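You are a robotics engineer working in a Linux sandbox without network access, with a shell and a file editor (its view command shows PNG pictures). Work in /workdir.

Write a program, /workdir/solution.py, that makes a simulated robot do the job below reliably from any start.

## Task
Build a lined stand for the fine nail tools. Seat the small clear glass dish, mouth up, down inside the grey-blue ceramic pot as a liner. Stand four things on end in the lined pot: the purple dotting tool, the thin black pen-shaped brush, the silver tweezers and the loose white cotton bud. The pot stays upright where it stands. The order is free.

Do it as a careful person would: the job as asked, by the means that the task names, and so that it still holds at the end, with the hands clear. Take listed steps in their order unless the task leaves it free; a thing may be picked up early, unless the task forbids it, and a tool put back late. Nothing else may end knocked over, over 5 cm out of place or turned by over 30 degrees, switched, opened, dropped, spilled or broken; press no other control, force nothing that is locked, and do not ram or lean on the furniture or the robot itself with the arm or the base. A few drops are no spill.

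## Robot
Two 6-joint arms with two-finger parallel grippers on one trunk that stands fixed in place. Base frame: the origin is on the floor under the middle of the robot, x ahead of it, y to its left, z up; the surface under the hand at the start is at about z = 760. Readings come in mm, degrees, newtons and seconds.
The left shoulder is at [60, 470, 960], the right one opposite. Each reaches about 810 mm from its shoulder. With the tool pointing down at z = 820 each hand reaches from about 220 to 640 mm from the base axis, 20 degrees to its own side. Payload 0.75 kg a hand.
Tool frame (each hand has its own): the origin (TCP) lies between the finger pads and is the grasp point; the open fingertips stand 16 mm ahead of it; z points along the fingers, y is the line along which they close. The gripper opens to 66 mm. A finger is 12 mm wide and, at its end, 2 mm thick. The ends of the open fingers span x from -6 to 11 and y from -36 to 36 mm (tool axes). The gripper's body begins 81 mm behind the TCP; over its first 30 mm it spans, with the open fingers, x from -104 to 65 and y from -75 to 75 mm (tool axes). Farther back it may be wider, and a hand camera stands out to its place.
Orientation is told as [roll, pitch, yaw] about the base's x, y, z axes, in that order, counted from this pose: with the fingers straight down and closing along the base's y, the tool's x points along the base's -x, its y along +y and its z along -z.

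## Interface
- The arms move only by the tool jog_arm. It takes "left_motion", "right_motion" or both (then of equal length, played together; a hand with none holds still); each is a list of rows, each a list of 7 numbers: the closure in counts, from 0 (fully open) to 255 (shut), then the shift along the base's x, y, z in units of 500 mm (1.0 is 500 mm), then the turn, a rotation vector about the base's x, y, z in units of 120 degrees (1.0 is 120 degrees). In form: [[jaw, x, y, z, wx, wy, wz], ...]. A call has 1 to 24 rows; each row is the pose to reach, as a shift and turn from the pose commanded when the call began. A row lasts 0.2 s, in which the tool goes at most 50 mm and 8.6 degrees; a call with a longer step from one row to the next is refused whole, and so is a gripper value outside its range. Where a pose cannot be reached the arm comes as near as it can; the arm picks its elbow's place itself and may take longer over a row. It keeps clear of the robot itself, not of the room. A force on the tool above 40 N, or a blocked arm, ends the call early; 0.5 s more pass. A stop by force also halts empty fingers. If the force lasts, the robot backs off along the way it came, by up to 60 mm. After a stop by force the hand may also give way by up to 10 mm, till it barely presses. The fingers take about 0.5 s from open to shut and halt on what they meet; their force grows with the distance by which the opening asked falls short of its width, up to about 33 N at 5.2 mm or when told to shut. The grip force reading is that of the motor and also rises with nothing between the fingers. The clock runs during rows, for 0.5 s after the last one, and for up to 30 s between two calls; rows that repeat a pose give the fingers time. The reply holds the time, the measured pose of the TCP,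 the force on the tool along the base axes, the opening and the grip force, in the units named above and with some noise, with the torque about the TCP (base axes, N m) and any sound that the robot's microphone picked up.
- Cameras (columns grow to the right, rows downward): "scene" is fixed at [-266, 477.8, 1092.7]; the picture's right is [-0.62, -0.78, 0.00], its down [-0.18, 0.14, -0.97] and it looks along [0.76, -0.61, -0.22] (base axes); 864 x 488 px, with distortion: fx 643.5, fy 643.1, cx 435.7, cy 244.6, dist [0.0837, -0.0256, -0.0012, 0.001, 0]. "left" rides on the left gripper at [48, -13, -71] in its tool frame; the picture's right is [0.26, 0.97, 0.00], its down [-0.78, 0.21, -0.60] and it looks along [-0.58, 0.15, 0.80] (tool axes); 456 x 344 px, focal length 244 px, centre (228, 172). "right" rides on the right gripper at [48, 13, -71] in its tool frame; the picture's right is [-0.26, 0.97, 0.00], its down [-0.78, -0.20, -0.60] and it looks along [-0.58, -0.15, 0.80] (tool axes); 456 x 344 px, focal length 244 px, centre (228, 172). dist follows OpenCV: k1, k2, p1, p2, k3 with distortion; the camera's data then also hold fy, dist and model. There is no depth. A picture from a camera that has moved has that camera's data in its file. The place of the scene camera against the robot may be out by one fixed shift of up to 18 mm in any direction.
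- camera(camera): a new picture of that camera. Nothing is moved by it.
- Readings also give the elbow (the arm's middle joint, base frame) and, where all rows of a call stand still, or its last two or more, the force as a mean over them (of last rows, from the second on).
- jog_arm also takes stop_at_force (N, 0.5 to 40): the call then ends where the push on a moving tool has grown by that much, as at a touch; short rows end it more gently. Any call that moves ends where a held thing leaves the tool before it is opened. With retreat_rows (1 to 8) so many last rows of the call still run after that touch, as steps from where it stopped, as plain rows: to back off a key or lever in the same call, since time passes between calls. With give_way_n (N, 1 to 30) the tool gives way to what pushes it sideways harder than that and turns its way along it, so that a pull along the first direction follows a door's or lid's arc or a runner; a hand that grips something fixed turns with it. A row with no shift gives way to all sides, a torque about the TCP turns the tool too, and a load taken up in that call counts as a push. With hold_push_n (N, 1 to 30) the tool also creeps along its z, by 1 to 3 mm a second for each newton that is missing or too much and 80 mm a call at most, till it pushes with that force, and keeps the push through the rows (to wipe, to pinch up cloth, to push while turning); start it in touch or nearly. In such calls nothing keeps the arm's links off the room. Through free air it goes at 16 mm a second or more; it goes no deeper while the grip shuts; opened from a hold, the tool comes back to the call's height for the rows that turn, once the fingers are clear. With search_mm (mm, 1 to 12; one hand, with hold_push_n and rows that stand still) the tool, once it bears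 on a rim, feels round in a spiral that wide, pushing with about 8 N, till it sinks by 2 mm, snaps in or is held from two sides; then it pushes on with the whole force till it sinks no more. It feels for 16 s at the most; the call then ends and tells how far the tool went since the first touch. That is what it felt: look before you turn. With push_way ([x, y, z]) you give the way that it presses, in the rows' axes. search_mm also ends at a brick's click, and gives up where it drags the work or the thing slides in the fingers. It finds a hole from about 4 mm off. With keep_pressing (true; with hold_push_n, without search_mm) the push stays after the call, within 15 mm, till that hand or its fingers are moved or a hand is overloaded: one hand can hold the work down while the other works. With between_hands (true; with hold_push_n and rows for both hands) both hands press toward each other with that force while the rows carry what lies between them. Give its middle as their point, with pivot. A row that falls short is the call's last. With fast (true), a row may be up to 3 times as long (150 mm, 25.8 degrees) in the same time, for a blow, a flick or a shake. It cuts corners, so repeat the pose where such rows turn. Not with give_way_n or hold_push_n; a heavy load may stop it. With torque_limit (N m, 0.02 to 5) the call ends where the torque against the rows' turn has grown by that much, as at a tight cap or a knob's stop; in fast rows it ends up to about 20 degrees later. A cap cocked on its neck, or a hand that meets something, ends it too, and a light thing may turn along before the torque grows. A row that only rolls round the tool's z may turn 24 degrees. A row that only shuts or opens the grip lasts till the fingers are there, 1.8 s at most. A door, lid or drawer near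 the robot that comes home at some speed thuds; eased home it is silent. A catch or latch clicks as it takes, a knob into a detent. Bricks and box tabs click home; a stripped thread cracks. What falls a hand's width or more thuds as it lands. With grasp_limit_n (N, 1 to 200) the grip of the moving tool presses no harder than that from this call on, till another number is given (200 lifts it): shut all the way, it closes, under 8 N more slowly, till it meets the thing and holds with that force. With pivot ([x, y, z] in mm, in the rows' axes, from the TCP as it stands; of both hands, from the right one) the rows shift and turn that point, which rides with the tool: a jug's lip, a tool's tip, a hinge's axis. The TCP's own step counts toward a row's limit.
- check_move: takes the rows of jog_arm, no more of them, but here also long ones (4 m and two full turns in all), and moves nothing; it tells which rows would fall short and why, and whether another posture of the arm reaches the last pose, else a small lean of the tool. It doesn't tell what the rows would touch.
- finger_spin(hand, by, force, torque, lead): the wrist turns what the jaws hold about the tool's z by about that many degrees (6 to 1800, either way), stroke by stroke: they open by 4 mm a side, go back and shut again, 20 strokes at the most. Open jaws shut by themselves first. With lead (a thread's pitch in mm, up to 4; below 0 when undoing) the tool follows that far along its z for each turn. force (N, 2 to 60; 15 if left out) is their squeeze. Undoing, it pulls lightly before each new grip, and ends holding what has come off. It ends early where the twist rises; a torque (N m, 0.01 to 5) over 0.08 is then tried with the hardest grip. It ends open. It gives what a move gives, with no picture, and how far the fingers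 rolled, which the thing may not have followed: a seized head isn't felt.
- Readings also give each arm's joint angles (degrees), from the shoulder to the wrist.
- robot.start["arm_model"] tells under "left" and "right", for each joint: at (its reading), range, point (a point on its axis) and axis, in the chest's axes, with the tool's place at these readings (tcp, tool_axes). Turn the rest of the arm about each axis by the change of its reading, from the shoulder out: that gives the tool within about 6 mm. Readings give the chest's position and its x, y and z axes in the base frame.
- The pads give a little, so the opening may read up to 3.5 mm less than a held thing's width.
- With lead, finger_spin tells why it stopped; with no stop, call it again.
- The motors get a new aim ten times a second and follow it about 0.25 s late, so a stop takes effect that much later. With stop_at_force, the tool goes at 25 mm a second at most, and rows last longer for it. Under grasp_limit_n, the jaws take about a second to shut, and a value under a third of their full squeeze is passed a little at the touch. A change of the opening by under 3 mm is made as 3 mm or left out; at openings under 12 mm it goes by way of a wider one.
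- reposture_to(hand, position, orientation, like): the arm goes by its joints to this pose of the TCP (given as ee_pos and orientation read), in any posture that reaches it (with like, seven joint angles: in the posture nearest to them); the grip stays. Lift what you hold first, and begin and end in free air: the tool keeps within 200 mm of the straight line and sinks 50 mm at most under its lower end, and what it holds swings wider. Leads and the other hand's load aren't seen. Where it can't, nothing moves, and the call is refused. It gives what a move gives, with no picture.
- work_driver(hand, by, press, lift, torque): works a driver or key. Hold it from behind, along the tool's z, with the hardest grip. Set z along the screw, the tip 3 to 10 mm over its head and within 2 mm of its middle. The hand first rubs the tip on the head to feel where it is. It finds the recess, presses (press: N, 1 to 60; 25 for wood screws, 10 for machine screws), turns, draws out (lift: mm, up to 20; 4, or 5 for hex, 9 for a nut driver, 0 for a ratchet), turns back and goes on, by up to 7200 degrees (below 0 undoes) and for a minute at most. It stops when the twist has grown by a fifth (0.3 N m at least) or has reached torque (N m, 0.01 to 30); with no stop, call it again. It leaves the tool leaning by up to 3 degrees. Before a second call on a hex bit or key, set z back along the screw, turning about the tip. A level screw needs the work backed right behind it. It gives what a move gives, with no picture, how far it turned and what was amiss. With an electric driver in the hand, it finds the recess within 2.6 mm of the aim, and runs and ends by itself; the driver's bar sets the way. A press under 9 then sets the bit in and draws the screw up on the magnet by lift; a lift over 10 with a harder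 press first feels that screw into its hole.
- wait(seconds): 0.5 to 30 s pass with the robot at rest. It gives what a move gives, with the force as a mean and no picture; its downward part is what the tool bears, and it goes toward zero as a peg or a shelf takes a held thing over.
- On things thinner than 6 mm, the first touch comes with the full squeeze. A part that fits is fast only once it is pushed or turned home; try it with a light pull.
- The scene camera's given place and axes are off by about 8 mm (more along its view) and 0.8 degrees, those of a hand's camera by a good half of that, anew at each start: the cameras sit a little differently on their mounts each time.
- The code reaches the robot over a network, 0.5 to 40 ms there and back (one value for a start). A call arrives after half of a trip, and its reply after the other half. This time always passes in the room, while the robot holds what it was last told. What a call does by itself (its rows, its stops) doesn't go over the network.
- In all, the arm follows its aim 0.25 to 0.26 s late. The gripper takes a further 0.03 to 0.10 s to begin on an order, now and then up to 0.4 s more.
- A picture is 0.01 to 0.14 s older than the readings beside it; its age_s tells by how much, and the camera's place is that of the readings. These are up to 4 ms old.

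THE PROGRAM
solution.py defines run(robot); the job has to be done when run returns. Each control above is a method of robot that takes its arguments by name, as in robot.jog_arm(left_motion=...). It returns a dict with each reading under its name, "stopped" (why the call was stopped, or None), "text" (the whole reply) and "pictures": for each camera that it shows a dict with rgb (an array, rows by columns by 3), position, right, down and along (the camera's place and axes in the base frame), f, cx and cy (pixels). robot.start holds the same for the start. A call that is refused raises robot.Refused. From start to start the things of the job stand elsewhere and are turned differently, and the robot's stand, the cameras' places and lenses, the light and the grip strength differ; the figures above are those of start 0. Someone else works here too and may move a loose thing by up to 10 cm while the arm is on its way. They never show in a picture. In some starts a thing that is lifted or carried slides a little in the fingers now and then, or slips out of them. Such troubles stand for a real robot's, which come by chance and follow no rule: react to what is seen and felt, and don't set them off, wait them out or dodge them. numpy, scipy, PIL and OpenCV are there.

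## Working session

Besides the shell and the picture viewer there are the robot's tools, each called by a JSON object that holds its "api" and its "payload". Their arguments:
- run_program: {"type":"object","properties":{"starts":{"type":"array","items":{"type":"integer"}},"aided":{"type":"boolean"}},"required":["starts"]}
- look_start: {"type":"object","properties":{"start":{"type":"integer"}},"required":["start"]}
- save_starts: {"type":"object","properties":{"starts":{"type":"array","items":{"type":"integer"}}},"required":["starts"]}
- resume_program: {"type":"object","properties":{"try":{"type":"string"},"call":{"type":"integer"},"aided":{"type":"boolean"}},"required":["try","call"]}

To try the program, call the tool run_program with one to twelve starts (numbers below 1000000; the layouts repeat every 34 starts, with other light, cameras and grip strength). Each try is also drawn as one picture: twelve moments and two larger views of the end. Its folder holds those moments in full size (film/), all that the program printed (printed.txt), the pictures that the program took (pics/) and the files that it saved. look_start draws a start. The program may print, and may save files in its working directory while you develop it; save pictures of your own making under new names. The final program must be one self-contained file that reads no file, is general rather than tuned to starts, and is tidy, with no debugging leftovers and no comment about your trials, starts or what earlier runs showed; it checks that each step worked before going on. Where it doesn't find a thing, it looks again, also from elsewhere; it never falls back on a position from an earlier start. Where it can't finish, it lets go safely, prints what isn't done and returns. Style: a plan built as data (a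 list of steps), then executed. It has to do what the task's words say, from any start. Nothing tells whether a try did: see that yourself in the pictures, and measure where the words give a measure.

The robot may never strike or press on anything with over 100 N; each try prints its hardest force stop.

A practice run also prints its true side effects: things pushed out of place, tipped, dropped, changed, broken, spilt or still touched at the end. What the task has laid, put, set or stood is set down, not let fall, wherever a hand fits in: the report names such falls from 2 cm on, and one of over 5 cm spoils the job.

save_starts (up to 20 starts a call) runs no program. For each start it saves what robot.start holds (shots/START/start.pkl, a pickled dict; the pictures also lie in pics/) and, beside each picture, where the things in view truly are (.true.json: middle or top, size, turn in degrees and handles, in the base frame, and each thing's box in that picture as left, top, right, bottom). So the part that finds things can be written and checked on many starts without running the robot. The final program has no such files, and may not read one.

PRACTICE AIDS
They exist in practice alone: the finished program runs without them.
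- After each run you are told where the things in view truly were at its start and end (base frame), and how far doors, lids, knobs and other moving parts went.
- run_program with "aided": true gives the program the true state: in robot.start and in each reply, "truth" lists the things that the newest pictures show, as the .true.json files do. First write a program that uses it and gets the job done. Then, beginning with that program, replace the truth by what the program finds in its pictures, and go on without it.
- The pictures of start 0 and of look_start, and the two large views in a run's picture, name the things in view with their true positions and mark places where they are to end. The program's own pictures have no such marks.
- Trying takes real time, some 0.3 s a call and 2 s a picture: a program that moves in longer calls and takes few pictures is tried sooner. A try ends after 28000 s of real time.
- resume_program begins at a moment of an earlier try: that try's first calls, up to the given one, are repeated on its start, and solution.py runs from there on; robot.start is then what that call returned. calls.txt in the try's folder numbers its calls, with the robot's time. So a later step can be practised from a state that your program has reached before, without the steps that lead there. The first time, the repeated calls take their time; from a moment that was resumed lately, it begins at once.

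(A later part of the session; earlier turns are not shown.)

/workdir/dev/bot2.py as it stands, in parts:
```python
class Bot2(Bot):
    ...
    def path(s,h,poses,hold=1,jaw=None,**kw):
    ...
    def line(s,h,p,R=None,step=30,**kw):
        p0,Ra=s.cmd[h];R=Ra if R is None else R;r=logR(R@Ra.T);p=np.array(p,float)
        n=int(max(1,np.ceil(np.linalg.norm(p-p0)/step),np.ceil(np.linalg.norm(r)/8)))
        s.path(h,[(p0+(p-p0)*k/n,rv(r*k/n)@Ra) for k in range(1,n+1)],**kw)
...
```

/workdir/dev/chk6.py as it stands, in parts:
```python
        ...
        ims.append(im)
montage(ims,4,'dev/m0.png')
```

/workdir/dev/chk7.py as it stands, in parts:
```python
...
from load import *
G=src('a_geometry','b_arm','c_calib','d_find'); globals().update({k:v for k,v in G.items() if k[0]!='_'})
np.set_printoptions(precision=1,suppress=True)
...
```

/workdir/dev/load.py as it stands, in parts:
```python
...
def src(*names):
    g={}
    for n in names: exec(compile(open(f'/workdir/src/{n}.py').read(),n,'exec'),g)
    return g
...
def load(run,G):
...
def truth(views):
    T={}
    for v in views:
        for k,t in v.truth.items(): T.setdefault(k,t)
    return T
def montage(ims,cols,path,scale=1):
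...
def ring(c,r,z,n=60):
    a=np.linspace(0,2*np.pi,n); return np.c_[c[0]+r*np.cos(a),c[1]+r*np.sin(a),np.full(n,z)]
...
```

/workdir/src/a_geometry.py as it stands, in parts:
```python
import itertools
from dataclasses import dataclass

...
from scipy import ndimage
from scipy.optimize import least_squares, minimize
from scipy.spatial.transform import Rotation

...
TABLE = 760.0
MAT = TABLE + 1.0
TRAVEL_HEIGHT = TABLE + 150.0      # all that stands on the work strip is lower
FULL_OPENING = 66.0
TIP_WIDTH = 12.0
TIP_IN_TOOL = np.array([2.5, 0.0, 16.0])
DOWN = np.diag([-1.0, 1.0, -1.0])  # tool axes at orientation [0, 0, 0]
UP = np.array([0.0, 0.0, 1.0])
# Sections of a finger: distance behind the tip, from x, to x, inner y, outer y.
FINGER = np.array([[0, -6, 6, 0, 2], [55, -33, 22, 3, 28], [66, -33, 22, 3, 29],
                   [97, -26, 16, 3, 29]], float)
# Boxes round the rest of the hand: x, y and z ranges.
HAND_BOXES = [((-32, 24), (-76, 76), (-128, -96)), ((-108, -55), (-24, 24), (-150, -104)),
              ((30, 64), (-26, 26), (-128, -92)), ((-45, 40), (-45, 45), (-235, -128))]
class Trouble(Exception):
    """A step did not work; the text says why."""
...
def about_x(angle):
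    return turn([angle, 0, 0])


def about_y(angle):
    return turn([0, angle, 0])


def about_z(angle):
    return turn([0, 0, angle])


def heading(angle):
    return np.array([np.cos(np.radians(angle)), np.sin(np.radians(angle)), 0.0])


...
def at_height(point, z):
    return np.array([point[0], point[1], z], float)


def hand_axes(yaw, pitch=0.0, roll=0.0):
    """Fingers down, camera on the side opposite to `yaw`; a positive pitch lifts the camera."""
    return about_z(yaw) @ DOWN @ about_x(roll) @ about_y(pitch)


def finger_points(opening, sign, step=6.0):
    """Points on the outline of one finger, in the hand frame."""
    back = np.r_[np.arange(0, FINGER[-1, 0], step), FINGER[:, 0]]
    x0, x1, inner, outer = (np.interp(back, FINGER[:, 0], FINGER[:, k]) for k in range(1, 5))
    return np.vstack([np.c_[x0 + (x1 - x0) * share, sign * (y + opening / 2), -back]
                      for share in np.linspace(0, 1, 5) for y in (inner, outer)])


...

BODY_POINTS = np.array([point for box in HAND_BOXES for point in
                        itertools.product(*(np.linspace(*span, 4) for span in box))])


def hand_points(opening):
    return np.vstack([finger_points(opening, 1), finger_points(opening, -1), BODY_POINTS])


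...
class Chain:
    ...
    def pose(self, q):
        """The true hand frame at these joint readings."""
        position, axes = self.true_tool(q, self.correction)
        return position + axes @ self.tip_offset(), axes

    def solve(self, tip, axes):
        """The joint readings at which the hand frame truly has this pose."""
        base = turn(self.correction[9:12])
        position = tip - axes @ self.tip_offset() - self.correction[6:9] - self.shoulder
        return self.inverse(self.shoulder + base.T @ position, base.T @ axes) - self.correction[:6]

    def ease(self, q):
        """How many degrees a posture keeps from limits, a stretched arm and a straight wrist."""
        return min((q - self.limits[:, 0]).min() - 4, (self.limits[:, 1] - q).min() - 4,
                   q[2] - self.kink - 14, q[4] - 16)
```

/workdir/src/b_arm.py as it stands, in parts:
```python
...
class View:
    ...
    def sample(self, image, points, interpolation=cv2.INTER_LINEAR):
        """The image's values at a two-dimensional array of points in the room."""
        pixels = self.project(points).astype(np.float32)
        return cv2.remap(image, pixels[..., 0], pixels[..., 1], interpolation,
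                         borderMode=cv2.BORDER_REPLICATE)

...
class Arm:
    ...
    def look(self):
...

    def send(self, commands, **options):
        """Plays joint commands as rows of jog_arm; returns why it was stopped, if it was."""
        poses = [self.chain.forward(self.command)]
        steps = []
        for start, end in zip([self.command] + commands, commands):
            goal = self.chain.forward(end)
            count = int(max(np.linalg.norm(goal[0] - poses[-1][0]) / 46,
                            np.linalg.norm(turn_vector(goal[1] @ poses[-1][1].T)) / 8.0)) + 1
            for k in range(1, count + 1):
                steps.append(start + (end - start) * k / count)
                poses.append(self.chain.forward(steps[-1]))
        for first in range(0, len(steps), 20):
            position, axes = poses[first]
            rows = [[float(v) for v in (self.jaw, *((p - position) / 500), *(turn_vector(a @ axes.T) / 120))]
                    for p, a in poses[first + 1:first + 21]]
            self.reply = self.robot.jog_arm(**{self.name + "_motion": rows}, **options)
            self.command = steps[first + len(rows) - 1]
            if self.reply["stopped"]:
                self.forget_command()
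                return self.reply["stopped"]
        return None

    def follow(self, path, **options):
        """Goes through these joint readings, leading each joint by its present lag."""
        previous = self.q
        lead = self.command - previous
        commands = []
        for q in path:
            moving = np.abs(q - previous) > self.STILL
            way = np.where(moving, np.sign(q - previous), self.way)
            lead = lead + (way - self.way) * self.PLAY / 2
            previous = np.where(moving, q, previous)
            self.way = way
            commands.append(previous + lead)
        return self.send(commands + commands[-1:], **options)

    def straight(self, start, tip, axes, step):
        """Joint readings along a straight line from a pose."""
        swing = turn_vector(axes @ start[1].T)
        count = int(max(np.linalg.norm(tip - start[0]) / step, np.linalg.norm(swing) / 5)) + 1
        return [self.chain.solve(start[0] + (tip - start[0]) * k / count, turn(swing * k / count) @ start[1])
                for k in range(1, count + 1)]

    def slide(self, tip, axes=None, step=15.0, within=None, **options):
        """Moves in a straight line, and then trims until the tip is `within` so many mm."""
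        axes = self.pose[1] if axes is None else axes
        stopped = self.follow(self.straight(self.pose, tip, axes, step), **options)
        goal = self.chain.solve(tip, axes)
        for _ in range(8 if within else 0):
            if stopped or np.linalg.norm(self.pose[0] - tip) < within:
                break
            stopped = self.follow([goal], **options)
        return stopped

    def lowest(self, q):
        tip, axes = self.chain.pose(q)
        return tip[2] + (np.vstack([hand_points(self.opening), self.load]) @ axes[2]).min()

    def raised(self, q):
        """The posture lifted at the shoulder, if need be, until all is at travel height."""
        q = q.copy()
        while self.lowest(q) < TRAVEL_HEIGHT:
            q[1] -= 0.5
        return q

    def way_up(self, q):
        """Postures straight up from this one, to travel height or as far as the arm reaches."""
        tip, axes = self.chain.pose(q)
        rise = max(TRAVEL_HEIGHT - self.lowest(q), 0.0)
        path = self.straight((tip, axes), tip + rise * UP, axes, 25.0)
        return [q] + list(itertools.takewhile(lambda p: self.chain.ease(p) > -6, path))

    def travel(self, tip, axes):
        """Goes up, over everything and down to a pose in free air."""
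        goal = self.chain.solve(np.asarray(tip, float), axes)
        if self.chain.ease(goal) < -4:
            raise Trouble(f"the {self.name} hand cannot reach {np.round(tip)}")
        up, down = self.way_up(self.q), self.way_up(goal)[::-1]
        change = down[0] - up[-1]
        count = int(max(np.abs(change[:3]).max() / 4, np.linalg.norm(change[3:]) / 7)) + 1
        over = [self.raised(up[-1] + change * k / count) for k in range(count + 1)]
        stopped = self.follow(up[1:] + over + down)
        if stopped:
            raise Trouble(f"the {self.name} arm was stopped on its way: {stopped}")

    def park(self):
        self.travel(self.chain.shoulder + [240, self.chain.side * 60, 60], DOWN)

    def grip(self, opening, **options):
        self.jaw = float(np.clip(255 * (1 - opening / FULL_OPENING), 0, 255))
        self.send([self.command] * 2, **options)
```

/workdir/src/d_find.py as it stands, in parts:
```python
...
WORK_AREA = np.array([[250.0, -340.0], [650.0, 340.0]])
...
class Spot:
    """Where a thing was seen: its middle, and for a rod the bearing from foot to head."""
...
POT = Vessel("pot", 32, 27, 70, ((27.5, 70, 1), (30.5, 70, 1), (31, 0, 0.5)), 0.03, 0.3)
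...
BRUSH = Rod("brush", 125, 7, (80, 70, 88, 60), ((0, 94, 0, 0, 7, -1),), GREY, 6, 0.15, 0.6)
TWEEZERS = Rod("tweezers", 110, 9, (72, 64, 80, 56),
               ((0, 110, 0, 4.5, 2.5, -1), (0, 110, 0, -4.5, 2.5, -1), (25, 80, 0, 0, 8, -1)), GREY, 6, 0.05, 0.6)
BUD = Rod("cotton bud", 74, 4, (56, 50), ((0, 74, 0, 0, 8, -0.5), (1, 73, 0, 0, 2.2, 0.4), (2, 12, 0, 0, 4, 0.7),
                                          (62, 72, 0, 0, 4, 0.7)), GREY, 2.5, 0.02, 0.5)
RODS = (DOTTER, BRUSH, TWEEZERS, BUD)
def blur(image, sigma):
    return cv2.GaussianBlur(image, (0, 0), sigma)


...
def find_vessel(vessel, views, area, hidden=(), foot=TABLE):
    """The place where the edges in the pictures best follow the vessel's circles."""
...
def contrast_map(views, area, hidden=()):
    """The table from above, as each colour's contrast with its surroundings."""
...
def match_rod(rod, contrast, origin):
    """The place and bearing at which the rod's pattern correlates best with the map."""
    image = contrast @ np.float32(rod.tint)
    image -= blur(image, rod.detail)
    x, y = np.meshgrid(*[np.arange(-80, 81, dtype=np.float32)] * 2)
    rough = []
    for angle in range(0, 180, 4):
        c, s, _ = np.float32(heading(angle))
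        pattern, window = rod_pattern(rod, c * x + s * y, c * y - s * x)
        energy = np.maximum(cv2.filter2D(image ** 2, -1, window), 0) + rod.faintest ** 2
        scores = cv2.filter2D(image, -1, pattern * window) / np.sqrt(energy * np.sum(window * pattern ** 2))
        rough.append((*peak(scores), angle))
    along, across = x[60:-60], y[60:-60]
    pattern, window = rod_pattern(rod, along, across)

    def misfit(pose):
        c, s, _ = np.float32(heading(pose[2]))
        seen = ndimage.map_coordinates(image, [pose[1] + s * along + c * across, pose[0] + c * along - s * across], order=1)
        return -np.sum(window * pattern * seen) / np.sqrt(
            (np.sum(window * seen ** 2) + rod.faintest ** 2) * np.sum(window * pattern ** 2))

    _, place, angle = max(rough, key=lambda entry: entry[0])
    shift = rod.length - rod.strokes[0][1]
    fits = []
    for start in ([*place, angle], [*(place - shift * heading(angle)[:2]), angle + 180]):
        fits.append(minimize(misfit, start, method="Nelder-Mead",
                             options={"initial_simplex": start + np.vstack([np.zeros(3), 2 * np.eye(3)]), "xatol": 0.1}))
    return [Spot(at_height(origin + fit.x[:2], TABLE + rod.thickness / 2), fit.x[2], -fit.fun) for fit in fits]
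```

{"api": "run_program", "payload": {"starts": [1,2], "aided": true}}

```text
start 1: the program ran to its end; ended at 323 s after 246 calls; force stops 0; side effects: none; picture: runs/006_start1/film.png
truly, at the start (base frame, mm): glass dish middle [377.0, 9.0, 774.0], turned 12.0 degrees; tool pot middle [440.0, 104.0, 795.0], turned 92.0 degrees; dotting tool middle [383.0, 157.0, 764.0], turned -90.0 degrees; clean-up brush middle [340.0, 168.0, 764.0], turned -90.0 degrees; decal tweezers middle [309.0, -152.0, 765.0], turned -98.0 degrees; cotton bud middle [340.0, 10.0, 762.0], turned 0.0 degrees; tweezers arm middle [314.0, -146.0, 764.0], turned to -0.0 degrees (shut 0.0, open 4.0); practice nail on the grey stand middle [533.0, 215.0, 778.0], turned -78.0 degrees; practice nail on the white stand middle [540.0, 270.0, 778.0], turned -95.0 degrees; polish brush cap middle [555.0, -155.0, 798.0], turned -115.0 degrees; silver stamping polish middle [555.0, -65.0, 785.0], turned -80.0 degrees; polish brush cap middle [565.0, -215.0, 798.0], turned -101.0 degrees; blue stamping polish middle [555.0, -155.0, 783.0], turned -115.0 degrees; practice nail on the black stand middle [600.0, 275.0, 778.0], turned -104.0 degrees; practice nail on the pink stand middle [550.0, 355.0, 777.0], turned -86.0 degrees; polish brush cap middle [625.0, -160.0, 798.0], turned -87.0 degrees
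truly, at the end (base frame, mm): glass dish middle [377.0, 9.0, 774.0], turned 12.0 degrees; tool pot middle [438.0, 105.0, 795.0], turned 90.0 degrees; dotting tool middle [383.0, 157.0, 764.0], turned -90.0 degrees; clean-up brush middle [340.0, 168.0, 764.0], turned -90.0 degrees; decal tweezers middle [309.0, -152.0, 765.0], turned -98.0 degrees; cotton bud middle [340.0, 10.0, 762.0], turned 0.0 degrees; tweezers arm middle [314.0, -146.0, 764.0], turned to -0.0 degrees (shut 0.0, open 4.0); practice nail on the grey stand middle [533.0, 215.0, 778.0], turned -78.0 degrees; silver stamping polish middle [555.0, -65.0, 785.0], turned -80.0 degrees; practice nail on the white stand middle [540.0, 270.0, 778.0], turned -95.0 degrees; polish brush cap middle [555.0, -155.0, 798.0], turned -115.0 degrees; blue stamping polish middle [555.0, -155.0, 783.0], turned -115.0 degrees; polish brush cap middle [641.0, 86.0, 770.0], turned 32.0 degrees; practice nail on the black stand middle [600.0, 275.0, 778.0], turned -104.0 degrees; penguin stamping plate middle [639.0, 112.0, 762.0], turned 127.0 degrees; polish brush cap middle [565.0, -215.0, 798.0], turned -101.0 degrees
truly, parts that move: tweezers arm turns from 0 (shut) to 4 (open) degrees: -0 at the start, -0 to -0 on the way, -0 at the end; jelly stamper head slides from 0 (shut) to 4 (open) mm: -0 at the start, -0 to -0 on the way, -0 at the end; sticky roll turns from 0 (shut) to 360 (open) degrees: -0 at the start, -0 to -0 on the way, -0 at the end
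109 0.21838140049301596

start 2: the program ran to its end; ended at 349 s after 272 calls; force stops 0; side effects: none; picture: runs/006_start2/film.png
truly, at the start (base frame, mm): glass dish middle [358.0, -10.0, 774.0], turned -23.0 degrees; tool pot middle [503.0, 107.0, 795.0], turned 96.0 degrees; dotting tool middle [433.0, 157.0, 764.0], turned -90.0 degrees; clean-up brush middle [390.0, 167.0, 764.0], turned -90.0 degrees; decal tweezers middle [491.0, -174.0, 765.0], turned -56.0 degrees; cotton bud middle [390.0, 10.0, 762.0], turned 0.0 degrees; tweezers arm middle [491.0, -166.0, 764.0], turned to -0.0 degrees (shut 0.0, open 4.0); polish brush cap middle [605.0, -155.0, 798.0], turned -115.0 degrees; silver stamping polish middle [605.0, -65.0, 785.0], turned -80.0 degrees; polish brush cap middle [615.0, -215.0, 798.0], turned -101.0 degrees; blue stamping polish middle [605.0, -155.0, 783.0], turned -115.0 degrees; white stamping polish middle [615.0, -215.0, 783.0], turned -101.0 degrees; practice nail on the grey stand middle [583.0, 215.0, 778.0], turned -78.0 degrees; polish brush cap middle [620.0, -280.0, 798.0], turned -59.0 degrees; polish brush cap middle [675.0, -160.0, 798.0], turned -87.0 degrees; practice nail on the white stand middle [590.0, 270.0, 778.0], turned -95.0 degrees
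truly, at the end (base frame, mm): glass dish middle [358.0, -10.0, 774.0], turned -23.0 degrees; tool pot middle [504.0, 107.0, 795.0], turned 96.0 degrees; dotting tool middle [433.0, 157.0, 764.0], turned -90.0 degrees; clean-up brush middle [390.0, 167.0, 764.0], turned -90.0 degrees; decal tweezers middle [491.0, -174.0, 765.0], turned -56.0 degrees; cotton bud middle [390.0, 10.0, 762.0], turned 0.0 degrees; tweezers arm middle [491.0, -166.0, 764.0], turned to -0.0 degrees (shut 0.0, open 4.0); practice nail on the grey stand middle [583.0, 215.0, 778.0], turned -78.0 degrees; silver stamping polish middle [605.0, -65.0, 785.0], turned -80.0 degrees; practice nail on the white stand middle [590.0, 270.0, 778.0], turned -95.0 degrees; polish brush cap middle [605.0, -155.0, 798.0], turned -115.0 degrees; blue stamping polish middle [605.0, -155.0, 783.0], turned -115.0 degrees; polish brush cap middle [691.0, 85.0, 770.0], turned 32.0 degrees; practice nail on the black stand middle [650.0, 275.0, 778.0], turned -104.0 degrees; polish brush cap middle [615.0, -215.0, 798.0], turned -101.0 degrees; practice nail on the pink stand middle [600.0, 355.0, 777.0], turned -86.0 degrees
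truly, parts that move: tweezers arm turns from 0 (shut) to 4 (open) degrees: -0 at the start, -0 to -0 on the way, -0 at the end; jelly stamper head slides from 0 (shut) to 4 (open) mm: -0 at the start, -0 to -0 on the way, -0 at the end; sticky roll turns from 0 (shut) to 360 (open) degrees: -0 at the start, -0 to -0 on the way, -0 at the end
100 0.18705035899469494
```

```bash
cd /workdir && cat runs/006_start1/log.txt runs/006_start2/log.txt; cat > dev/chk8.py <<'EOF'
import sys,time; sys.path.insert(0,'dev')
from load import *
G=src('a_geometry','b_arm','c_calib','d_find'); globals().update({k:v for k,v in G.items() if k[0]!='_'})
arms,views,dbg,calls,start=load(sys.argv[1],G)
ims=[]
for v in views[20:]:
    tip,ax=arms['left'].chain.pose(v.qs['left'][0])
    d=ax.T@(v.origin-tip); az=np.degrees(np.arctan2(d[1],d[0]))
    side=ax@heading(az+90)
    u,h=np.meshgrid(np.arange(-45,45,.25),np.arange(-8,70,.25))
    grid=(tip+u[...,None]*side-h[...,None]*ax[:,2]).astype(np.float32)
    im=v.sample(v.rgb,grid,cv2.INTER_CUBIC); im=(255*(im/255.)**0.6).astype(np.uint8)
    im[::40,::4]=255; im[::4,20::40]=255
    cv2.putText(im,f'{az:.0f} d{np.linalg.norm(d):.0f} z{d[2]:.0f}',(2,14),0,0.5,(255,0,0),1); ims.append(im)
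montage(ims,5,'dev/m0.png')
EOF
python3 dev/chk8.py runs/006_start1
```

```text
109 0.21838140049301596
# left 765.1/5 763.3/6 762.2/7 760.3/6 759.6/8 759.5/12 759.5/16 759.3/23 759.2/27
# left 765.9/-3 766.3/-2 766.6/-2 767.2/0 767.7/2 767.9/2 767.7/4 767.6/4 767.6/5
# right 767.2/-6 767.3/-3 767.2/0 767.1/2 767.2/3 767.0/6 766.3/6 764.6/6 763.0/6
# right 765.0/-4 765.0/-2 764.5/-2 764.6/0 764.7/0 764.6/2 764.6/3 764.2/3 763.9/6
# [  0.4   0.3 -17.4]/5 [  0.2  -0.2 -19.4]/3 [ -0.    0.4 -22.5]/1 [ -0.3   1.  -24.7]/4 [  0.8   0.2 -26.7]/5 [ -0.1  -0.1 -28.5]/5 [  0.7   0.4 -30.6]/-4 [ -0.3   0.7 -33.1]/4 [ -0.1  -0.1 -36.4]/-2 [  0.8   0.4 -38.5]/1 [ -0.2   0.7 -41.1]/4 [ -0.8   0.5 -43.3]/6 [ -0.1  -0.8 -44.9]/8 [  0.9   0.4 -46. ]/22
100 0.18705035899469494
# left 765.8/6 764.1/7 763.2/8 760.9/6 759.9/8 759.9/12 759.8/19 759.7/27 759.7/29
# left 765.1/-4 765.3/-2 765.7/0 765.9/0 766.1/2 766.6/3 766.7/5 766.6/6 765.4/6
# right 765.0/4 763.3/5 762.0/6 761.0/5 760.1/9 760.0/16 760.0/19 759.9/26 759.9/31
# right 767.5/-4 768.3/-3 768.5/-2 768.9/-1 769.1/0 769.1/2 769.2/3 769.5/4 769.6/5
# [ -1.1  -0.6 -18.9]/-4 [  0.1   0.6 -22.6]/-3 [ -0.4   0.3 -25.8]/2 [  0.   -0.1 -28.9]/4 [ -0.3   1.6 -30.7]/3 [  0.9   0.2 -33.2]/-3 [  0.1  -0.1 -35. ]/-2 [  0.   -0.1 -38.3]/-5 [ -0.3  -0.  -39.7]/1 [  0.5  -0.5 -41.3]/-4 [  0.5   0.1 -43.2]/6 [  0.7  -0.  -44.8]/12 [  1.2  -0.3 -45. ]/22
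```

View /workdir/dev/m0.png

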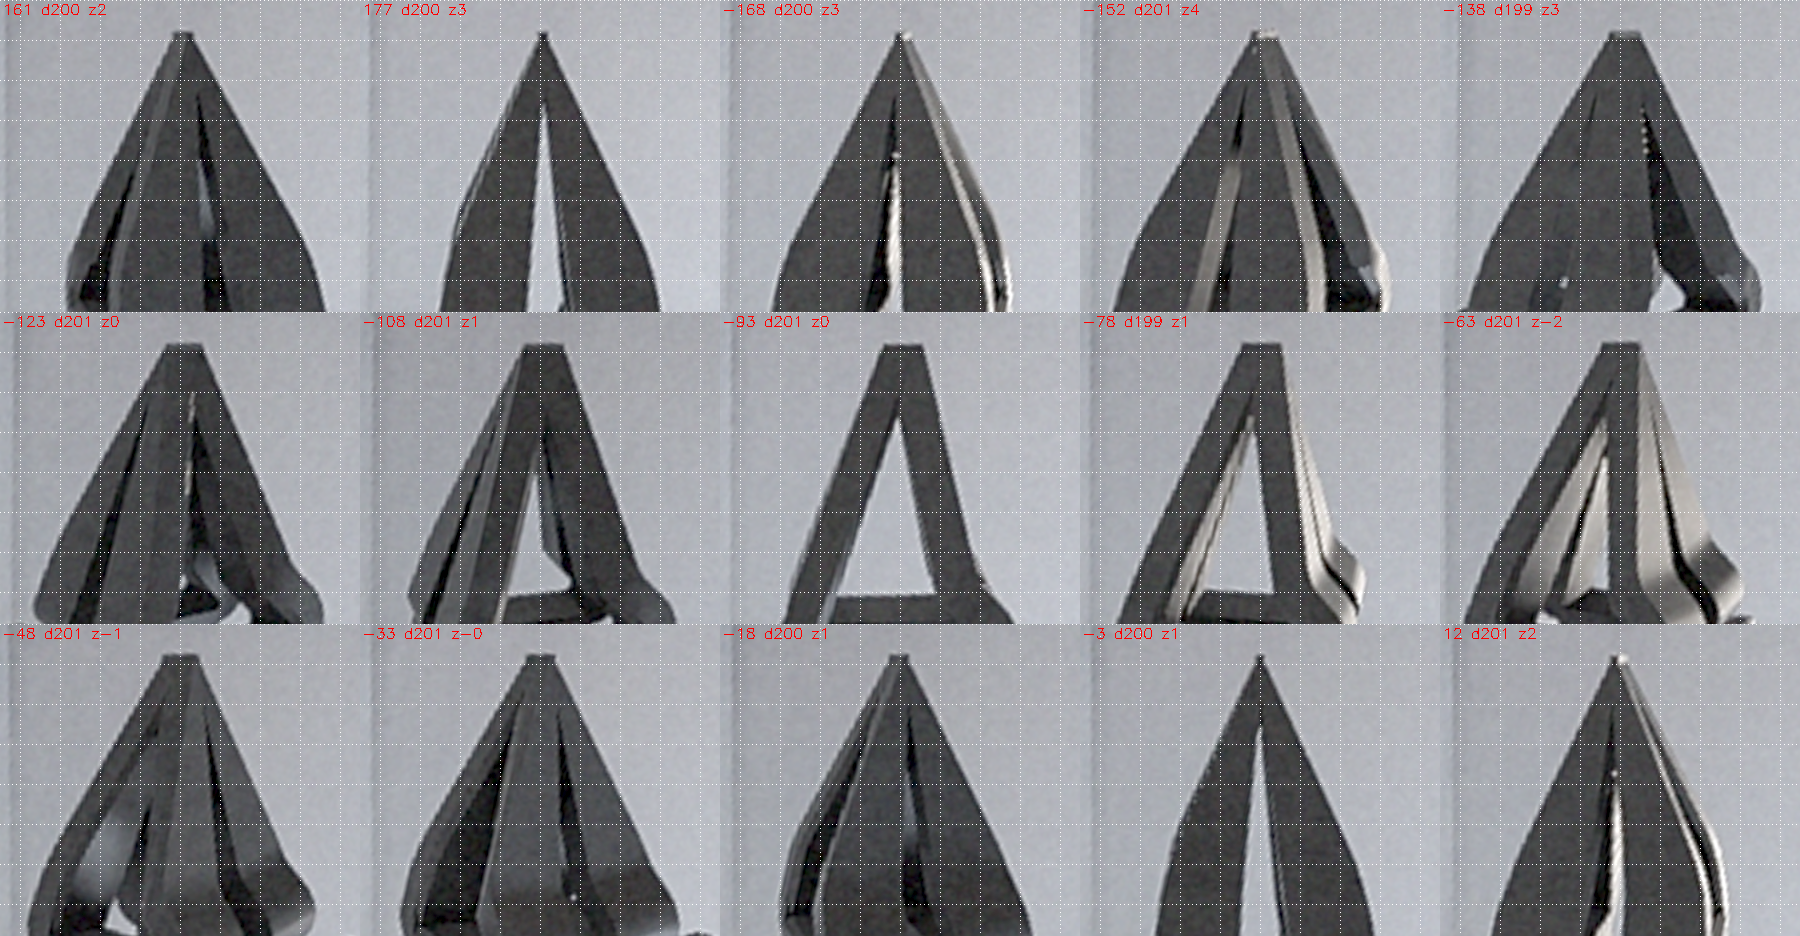

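```bash
cd /workdir && python3 - <<'EOF'
p='/workdir/src/a_geometry.py'; s=open(p).read()
a=s.index("FINGER = np.array"); b=s.index("# Boxes round")
s=s[:a]+'''FINGER = np.array([[0, -5.5, 5.5, 0, 1.2], [50, -23.5, 18, 2, 23.5], [70, -30, 29, 4, 28],
                   [97, -30, 29, 4, 29]])
'''+s[b:]
s=s.replace("TIP_WIDTH = 12.0","TIP_WIDTH = 11.0")
open(p,'w').write(s)
EOF
cat > dev/dishfit.py <<'EOF'
import sys,time; sys.path.insert(0,'dev')
from load import *
G=src('a_geometry','b_arm','c_calib','d_find'); globals().update({k:v for k,v in G.items() if k[0]!='_'})
for depth in (5,8,11):
 for pitch in (0,10):
  Rp=hand_axes(0,pitch,0); 
  Rp=about_x(-8)@Rp    # lean to +y (outward), dish centre at -y
  tip=np.array([0,19.5-depth*.14,28-depth])
  dish=(np.vstack([ring([0,0],21,28),ring([0,0],17,0)])-tip)@Rp; cen=(np.array([0,0,14])-tip)@Rp
  out=[]
  for tilt in (8,13,18,23,28,33,38):
    R=about_x(tilt)@Rp
    F=np.vstack([finger_points(9,s,1.5) for s in (1,-1)])@R.T; D=dish@R.T
    best=(0,)
    for ox in np.arange(-4,4.1,1):
      for oy in np.arange(0,24,.5):
        o=np.array([ox,oy])
        if np.linalg.norm(D[:,:2]+o,axis=1).max()>27-2: continue
        d=F[np.linalg.norm(F[:,:2]+o,axis=1)>27-1,2].min()
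        best=max(best,(d,ox,oy))
    d=best[0]
    out.append(f'{tilt}:d{d:.0f} o{best[1]:.0f},{best[2]:.0f} fall{830-d+(R@cen)[2]-780:.0f}/{830-d+D[:,2].min()-766:.0f}')
  print(depth,pitch,' | '.join(out))
EOF
python3 dev/dishfit.py
```

```text
5 0 8:d9 o0,16 fall29/27 | 13:d11 o0,16 fall26/22 | 18:d17 o0,14 fall19/14 | 23:d24 o-1,14 fall10/5 | 28:d29 o-2,15 fall4/-2 | 33:d23 o-2,14 fall9/2 | 38:d17 o0,12 fall14/6
5 10 8:d7 o-1,16 fall31/29 | 13:d8 o0,16 fall29/25 | 18:d12 o0,14 fall24/19 | 23:d17 o-1,14 fall17/12 | 28:d22 o-2,14 fall11/5 | 33:d18 o-2,14 fall14/7 | 38:d14 o-1,12 fall18/10
8 0 8:d9 o0,16 fall33/30 | 13:d11 o0,16 fall29/25 | 18:d15 o0,15 fall23/19 | 23:d21 o0,15 fall16/11 | 28:d29 o-2,15 fall7/1 | 33:d23 o0,15 fall12/5 | 38:d18 o0,14 fall16/8
8 10 8:d7 o-1,16 fall34/32 | 13:d8 o0,16 fall32/28 | 18:d10 o0,16 fall28/24 | 23:d14 o0,15 fall23/18 | 28:d21 o-2,15 fall15/9 | 33:d18 o-1,15 fall17/10 | 38:d14 o-2,13 fall19/12
11 0 8:d9 o0,16 fall36/33 | 13:d11 o0,16 fall32/28 | 18:d14 o0,16 fall28/23 | 23:d19 o0,16 fall21/15 | 28:d28 o-1,16 fall11/4 | 33:d25 o-1,16 fall13/6 | 38:d19 o0,15 fall17/10
11 10 8:d7 o-1,16 fall37/35 | 13:d8 o0,16 fall35/31 | 18:d10 o0,16 fall31/27 | 23:d14 o-1,16 fall26/21 | 28:d19 o-1,15 fall20/13 | 33:d19 o-2,16 fall19/12 | 38:d14 o0,15 fall22/15
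```

```bash
cd /workdir && python3 - <<'EOF'
p='/workdir/src/a_geometry.py'; s=open(p).read()
s=s.replace('''BODY_POINTS = np.array([point for box in HAND_BOXES for point in
                        itertools.product(*(np.linspace(*span, 4) for span in box))])


def hand_points(opening):
    return np.vstack([finger_points(opening, 1), finger_points(opening, -1), BODY_POINTS])
''','''@functools.lru_cache(maxsize=64)
def hand_points(opening):
    """Points on the whole hand, in the hand frame."""
    body = [point for box in HAND_BOXES for point in
            itertools.product(*(np.linspace(low, high, int((high - low) / 25) + 2) for low, high in box))]
    return np.vstack([finger_points(opening, 1), finger_points(opening, -1), body])


def circle(middle, radius, z):
    return np.array([at_height(middle, z) + radius * heading(angle) for angle in range(0, 360, 15)])
''')
s=s.replace("import itertools\n","import functools\nimport itertools\n")
s=s.replace("from scipy.optimize import least_squares, minimize\n","from scipy.optimize import minimize\nfrom scipy.spatial.distance import cdist\n")
s=s.replace("TRAVEL_HEIGHT = TABLE + 150.0      # all that stands on the work strip is lower\n","")
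s+='''    def outline(self, q):
        """Points on the open hand and round the forearm."""
        tip, axes = self.pose(q)
        wrist = tip - axes[:, 2] * (self.hand + TIP_IN_TOOL[2])
        elbow = self.shoulder + (about_z(self.side * q[0]) @ about_y(q[1] + self.kink - 90))[:, 0] * self.upper
        forearm = np.linspace(wrist, elbow, 8)[:, None] + 40 * np.vstack([np.eye(3), -np.eye(3)])
        return np.vstack([tip + hand_points(FULL_OPENING)[::3] @ axes.T, *forearm])
'''
s=s.replace("q[4] - 16)\n\n\n    def outline","q[4] - 16)\n\n    def outline")
open(p,'w').write(s)

p='/workdir/src/b_arm.py'; s=open(p).read()
a=s.index("    def lowest(self, q):")
s=s[:a]+'''    def lowest(self, q):
        tip, axes = self.chain.pose(q)
        return tip[2] + (np.vstack([hand_points(round(self.opening)), self.load]) @ axes[2]).min()

    def raised(self, q, height):
        """The posture lifted at the shoulder, if need be, until all is above this height."""
        q = q.copy()
        while self.lowest(q) < height:
            q[1] -= 0.3
        return q

    def way_up(self, q, height):
        """Postures straight up from this one, to that height or as far as the arm reaches."""
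        tip, axes = self.chain.pose(q)
        rise = max(height - self.lowest(q), 0.0)
        path = self.straight((tip, axes), tip + rise * UP, axes, 25.0)
        return [q] + list(itertools.takewhile(lambda p: self.chain.ease(p) > -6, path))

    def travel(self, tip, axes, height):
        """Goes up, over everything lower than `height`, and down to a pose in free air."""
        goal = self.chain.solve(np.asarray(tip, float), axes)
        if self.chain.ease(goal) < -4:
            raise Trouble(f"the {self.name} hand cannot reach {np.round(tip)}")
        up, down = self.way_up(self.q, height), self.way_up(goal, height)[::-1]
        change = down[0] - up[-1]
        count = int(max(np.abs(change[:3]).max() / 4, np.linalg.norm(change[3:]) / 7)) + 1
        over = [self.raised(up[-1] + change * k / count, height) for k in range(count + 1)]
        self.follow(up[1:] + over + down)

    @property
    def rest_pose(self):
        return self.chain.shoulder + [240, self.chain.side * 60, 60], DOWN

    def grip(self, opening):
        self.jaw = float(np.clip(255 * (1 - opening / FULL_OPENING), 0, 255))
        self.send([self.command] * 3)

    def look_still(self):
        self.send([self.command])
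        return self.look()
'''
s=s.replace('''    def send(self, commands, **options):
        """Plays joint commands as rows of jog_arm; returns why it was stopped, if it was."""''','''    def send(self, commands):
        """Plays joint commands as rows of jog_arm."""''')
s=s.replace('''rows}, **options)''','''rows})''')
s=s.replace('''                return self.reply["stopped"]
        return None
''','''                raise Trouble(f"the {self.name} arm was stopped: {self.reply['stopped']}")
''')
s=s.replace("def follow(self, path, **options):","def follow(self, path):").replace("        return self.send(commands + commands[-1:], **options)","        self.send(commands + commands[-1:])")
a=s.index("    def slide("); b=s.index("    def lowest")
s=s[:a]+'''    def slide(self, tip, axes, step=15.0, within=np.inf):
        """Moves in a straight line, and then trims until the tip is `within` so many mm."""
        self.follow(self.straight(self.pose, tip, axes, step))
        for _ in range(6):
            if np.linalg.norm(self.pose[0] - tip) < within:
                break
            self.follow([self.chain.solve(tip, axes)])

    def lower(self, tip, axes):
        """Comes straight down to a pose at which the hand or its load may just touch."""
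        self.slide(tip + 9 * UP, axes, step=10.0, within=1.5)
        self.slide(tip, axes, step=3.0)
        for _ in range(4):
            if self.pose[0][2] < tip[2] + 0.6:
                break
            self.follow([self.chain.solve(tip - 0.5 * UP, axes)])

'''+s[b:]
open(p,'w').write(s)

p='/workdir/src/d_find.py'; s=open(p).read()
a=s.index("    _, place, angle = max(rough")
s=s[:a]+'''    _, place, angle = max(rough, key=lambda entry: entry[0])
    point = rod.length - rod.strokes[0][1]
    edges = np.abs(contrast.mean(axis=2) - blur(contrast.mean(axis=2), 2.5))
    choices = []
    for start in ([*place, angle], [*(place - point * heading(angle)[:2]), angle + 180]):
        fit = minimize(misfit, start, method="Nelder-Mead",
                       options={"initial_simplex": start + np.vstack([np.zeros(3), 2 * np.eye(3)]), "xatol": 0.1})
        strip = (along > rod.length / 2 - point + 5) & (along < rod.length / 2 - 5) & (np.abs(across) < 4)
        pointed = seen(edges, fit.x)[strip].sum() / 30
        choices.append((pointed - fit.fun, Spot(at_height(origin + fit.x[:2], TABLE + rod.thickness / 2), fit.x[2], -fit.fun)))
    return max(choices, key=lambda choice: choice[0])[1]


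def rod_line(rod, spot, count=26):
    return spot.middle + np.linspace(-0.5, 0.5, count)[:, None] * rod.length * heading(spot.angle)


def blank(image, rod, spot, origin):
    ends = np.round(rod_line(rod, spot, 2)[:, :2] - origin).astype(int).tolist()
    cv2.line(image, *ends, 0, int(rod.thickness + 10))


def find_rods(rods, contrast, origin):
    """Takes the best match first, and rubs it out so that no other rod can claim it."""
    matches = {rod: match_rod(rod, contrast, origin) for rod in rods}
    found = {}
    while matches:
        rod = max(matches, key=lambda key: matches[key].score)
        spot = matches.pop(rod)
        if spot.score >= rod.least_score:
            found[rod] = spot
            blank(contrast, rod, spot, origin)
            for other in matches:
                if cdist(rod_line(rod, spot), [matches[other].middle]).min() < 15:
                    matches[other] = match_rod(other, contrast, origin)
    return found
'''
s=s.replace('''    def misfit(pose):
        c, s, _ = np.float32(heading(pose[2]))
        seen = ndimage.map_coordinates(image, [pose[1] + s * along + c * across, pose[0] + c * along - s * across], order=1)
        return -np.sum(window * pattern * seen) / np.sqrt(
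            (np.sum(window * seen ** 2) + rod.faintest ** 2) * np.sum(window * pattern ** 2))
''','''    def seen(values, pose):
        c, s, _ = heading(pose[2])
        return ndimage.map_coordinates(values, [pose[1] + s * along + c * across, pose[0] + c * along - s * across], order=1)

    def misfit(pose):
        patch = seen(image, pose)
        return -np.sum(window * pattern * patch) / np.sqrt(
            (np.sum(window * patch ** 2) + rod.faintest ** 2) * np.sum(window * pattern ** 2))
''')
open(p,'w').write(s)
EOF
cat > dev/chk7.py <<'EOF'
import sys,time; sys.path.insert(0,'dev')
from load import *
G=src('a_geometry','b_arm','c_calib','d_find'); globals().update({k:v for k,v in G.items() if k[0]!='_'})
np.set_printoptions(precision=1,suppress=True)
TN={'pot':'tool pot','glass dish':'glass dish','dotting tool':'dotting tool','brush':'clean-up brush','tweezers':'decal tweezers','cotton bud':'cotton bud'}
ims=[]; P={r:[] for r in RODS}
for run in sys.argv[1:]:
    arms,views,dbg,calls,start=load(run,G); T=truth(views); vs=views[2:20]
    t=time.time()
    pot=find_vessel(POT,vs,WORK_AREA); off=pot.middle-T['tool pot']['centre']; print(run,'pot',off,round(pot.score,2),round(time.time()-t,1))
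    hid=[np.vstack([ring(pot.middle,32,760),ring(pot.middle,32,830)])]
    C=contrast_map(vs,WORK_AREA,hid); C0=C.copy()
    F=find_rods(RODS,C,WORK_AREA[0])
    for rod,sp in F.items():
        print('  ',rod.name,sp.middle-T[TN[rod.name]]['centre']-off,round(sp.angle,1),T[TN[rod.name]]['yaw'],round(sp.score,3))
        u,w=np.meshgrid(np.arange(-80,80.1,.5),np.arange(-15,15.1,.5)); c,s,_=heading(sp.angle); o=sp.middle[:2]-WORK_AREA[0]
        p=ndimage.map_coordinates(C0.mean(2),[o[1]+s*u+c*w,o[0]+c*u-s*w],order=1); P[rod].append((p+p[::-1])/2)
    print('   runner-up',[round(match_rod(r,C,WORK_AREA[0]).score,2) for r in RODS])
    ims.append(np.clip(blur(np.abs(C).mean(2),2)*2500,0,255).astype(np.uint8))
montage(ims,6,'dev/m0.png',0.7)
np.set_printoptions(precision=2,linewidth=220)
for r in (BRUSH,TWEEZERS,BUD):
    m=np.mean(P[r],0); print(r.name)
    for k in range(0,321,12):
        if abs(k/2-80)<r.length/2+8: print(int(k/2-80+r.length/2),np.round(m[30:54:2,max(k-4,0):k+5].mean(1)*100).astype(int))
EOF
python3 dev/chk7.py runs/005_start{0,3,6,8} runs/006_start{1,2}
```

```text
runs/005_start0 pot [-3.  -2.8  0. ] 0.57 2.0
   dotting tool [-0.8  1.5 -0.5] 89.9 -90.0 0.928
   brush [ 0.2 -0.1 -0.5] 89.7 -90.0 0.767
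   cotton bud [-1.2  0.4  0. ] 90.8 0.0 0.702
   tweezers [ 2.9  0.2 -0.5] 286.4 -73.0 0.61
   runner-up [np.float64(0.11), np.float64(0.43), np.float64(0.53), np.float64(0.39)]
runs/005_start3 pot [3.2 4.1 0. ] 0.51 2.0
   dotting tool [-0.7  0.3 -0.5] 90.3 -90.0 0.934
   cotton bud [-0.3  0.1  0. ] 271.4 0.0 0.767
   brush [-0.2 -1.1 -0.5] 90.1 -90.0 0.765
   runner-up [np.float64(0.13), np.float64(0.42), np.float64(0.58), np.float64(0.43)]
runs/005_start6 pot [ 3.1 -3.8  0. ] 0.52 1.8
   dotting tool [-0.2  1.1 -0.5] 89.4 -90.0 0.937
   brush [ 0.6  1.7 -0.5] 89.2 -90.0 0.824
   cotton bud [-1.9  1.2  0. ] 90.7 0.0 0.74
   runner-up [np.float64(0.18), np.float64(0.45), np.float64(0.56), np.float64(0.39)]
runs/005_start8 pot [6.4 4.  0. ] 0.55 1.9
   dotting tool [-0.5  0.4 -0.5] 90.4 -90.0 0.931
   brush [ 0.2 -0.8 -0.5] 90.1 -90.0 0.76
   cotton bud [ 0.2 -0.4  0. ] 271.2 0.0 0.754
   runner-up [np.float64(0.17), np.float64(0.23), np.float64(0.5), np.float64(0.4)]
runs/006_start1 pot [-6.5 -1.9  0. ] 0.55 2.1
   dotting tool [-0.4  0.9 -0.5] 89.7 -90.0 0.93
   brush [ 0.6 -0.1 -0.5] 89.6 -90.0 0.786
   cotton bud [-1.3  0.7  0. ] 270.4 0.0 0.762
   tweezers [ 1.4  0.6 -0.5] 261.1 -98.0 0.646
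   runner-up [np.float64(0.15), np.float64(0.44), np.float64(0.51), np.float64(0.43)]
runs/006_start2 pot [2.9 2.1 0. ] 0.55 1.8
   dotting tool [-0.5  0.6 -0.5] 90.2 -90.0 0.933
   cotton bud [-0.3 -0.1  0. ] 271.1 0.0 0.804
   brush [-0.   0.1 -0.5] 90.2 -90.0 0.79
   runner-up [np.float64(0.16), np.float64(0.42), np.float64(0.52), np.float64(0.49)]
brush
-5 [-3 -3 -3 -2 -2 -2 -2 -1 -1 -1  0  0]
0 [-100  -94  -74  -39  -18  -13  -12   -9   -5   -3   -1    0]
6 [-149 -142 -128  -96  -54  -30  -24  -21  -15   -7   -3    0]
12 [-143 -138 -124  -96  -56  -29  -23  -20  -15   -8   -2    0]
18 [-132 -130 -119  -92  -53  -26  -18  -17  -13   -7   -2    1]
24 [-122 -121 -115  -89  -51  -25  -19  -18  -14   -7   -2    0]
30 [-121 -119 -113  -90  -52  -26  -19  -17  -12   -6   -2    0]
36 [-127 -124 -114  -90  -52  -27  -20  -18  -12   -6   -2    0]
42 [-129 -126 -114  -89  -54  -29  -21  -19  -13   -7   -2    0]
48 [-133 -128 -116  -90  -55  -30  -23  -21  -14   -8   -3    0]
54 [-140 -133 -116  -88  -54  -30  -23  -20  -13   -7   -2    0]
60 [-139 -134 -116  -87  -53  -29  -22  -19  -14   -8   -3   -1]
66 [-140 -134 -115  -86  -53  -29  -22  -20  -14   -8   -3   -1]
72 [-136 -129 -112  -85  -53  -29  -22  -19  -13   -7   -3    0]
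78 [-131 -126 -109  -84  -54  -30  -23  -19  -13   -6   -2    0]
84 [-131 -126 -110  -87  -56  -31  -22  -18  -12   -6   -2   -1]
90 [-134 -129 -113  -86  -53  -30  -21  -15  -10   -5   -2    0]
96 [-60 -50 -35 -29 -30 -25 -18 -12  -7  -3  -1   0]
102 [-37 -30 -26 -27 -24 -18 -12  -7  -4  -2  -1   0]
108 [-32 -30 -26 -21 -16 -11  -7  -4  -2  -1   0   0]
114 [-46 -37 -23 -16 -13  -9  -5  -3  -1   0   0   0]
120 [-57 -44 -23 -15 -12  -8  -5  -3  -2  -1   0   0]
126 [-13 -10  -5  -3  -3  -2  -2  -1  -1  -1   0   0]
132 [0 0 0 0 0 0 0 0 0 0 0 0]
tweezers
-7 [-2 -2 -2 -2 -2 -1 -1 -1 -1 -1  0  0]
-1 [-30 -27 -19 -12  -9  -7  -6  -5  -4  -2  -1  -1]
5 [-62 -55 -42 -28 -20 -16 -12  -8  -6  -4  -2  -1]
11 [-55 -50 -44 -33 -24 -19 -14 -10  -6  -4  -2  -1]
17 [-52 -47 -43 -34 -23 -17 -13  -9  -5  -2  -1   0]
23 [-53 -49 -43 -32 -23 -17 -12  -8  -4  -1   0   1]
29 [-51 -47 -41 -32 -22 -17 -12  -8  -4  -2   0   1]
35 [-52 -45 -38 -32 -24 -16 -12  -8  -4  -2   0   1]
41 [-55 -48 -38 -31 -27 -20 -12  -8  -5  -4  -2   0]
47 [-70 -56 -43 -35 -28 -23 -14  -9  -7  -5  -3  -1]
53 [-75 -61 -44 -36 -30 -24 -16 -10  -8  -6  -4  -2]
59 [-83 -64 -41 -34 -32 -24 -15 -11  -9  -7  -5  -2]
65 [-78 -66 -42 -36 -35 -24 -15 -10  -8  -7  -5  -3]
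71 [-68 -64 -46 -34 -31 -24 -17 -11  -9  -8  -6  -3]
77 [-54 -54 -49 -38 -29 -22 -16 -12  -9  -7  -6  -4]
83 [-42 -43 -42 -38 -31 -23 -14 -10  -9  -8  -7  -4]
89 [-29 -30 -29 -31 -33 -24 -13  -8  -7  -7  -7  -5]
95 [-23 -24 -25 -29 -31 -23 -13  -7  -6  -7  -8  -7]
101 [-20 -19 -19 -26 -32 -25 -13  -7  -6  -7  -8  -7]
107 [-13 -13 -13 -19 -28 -26 -14  -6  -5  -6  -6  -5]
113 [-4 -4 -3 -3 -4 -3 -2 -2 -2 -2 -2 -2]
cotton bud
-7 [0 0 0 0 0 0 0 0 0 0 0 0]
-1 [-7 -7 -6 -6 -5 -4 -3 -2 -1  0  0  0]
5 [ 18  12  -5 -16 -15 -11  -8  -5  -3  -1   0   0]
11 [ 15   5 -12 -19 -15 -11  -7  -4  -2  -1   0   0]
17 [  2  -6 -17 -16 -11  -7  -5  -2  -1   0   0   1]
23 [  5  -5 -16 -15 -10  -7  -4  -2  -1   0   1   1]
29 [  5  -4 -15 -14  -9  -6  -3  -2   0   0   1   1]
35 [  5  -4 -15 -14 -10  -6  -4  -2   0   0   1   1]
41 [  6  -5 -15 -14 -10  -6  -4  -2  -1   0   0   1]
47 [  5  -6 -15 -13 -10  -6  -4  -2  -1   0   0   1]
53 [  6  -5 -14 -12  -9  -6  -4  -2  -1   0   0   1]
59 [  6  -4 -15 -14 -11  -8  -5  -3  -1   0   0   0]
65 [ 18  10  -7 -15 -13 -10  -7  -4  -3  -2  -1   0]
71 [ 12   6  -6 -12 -10  -8  -5  -4  -2  -1  -1   0]
77 [-3 -3 -3 -3 -2 -2 -1 -1  0  0  0  0]
```

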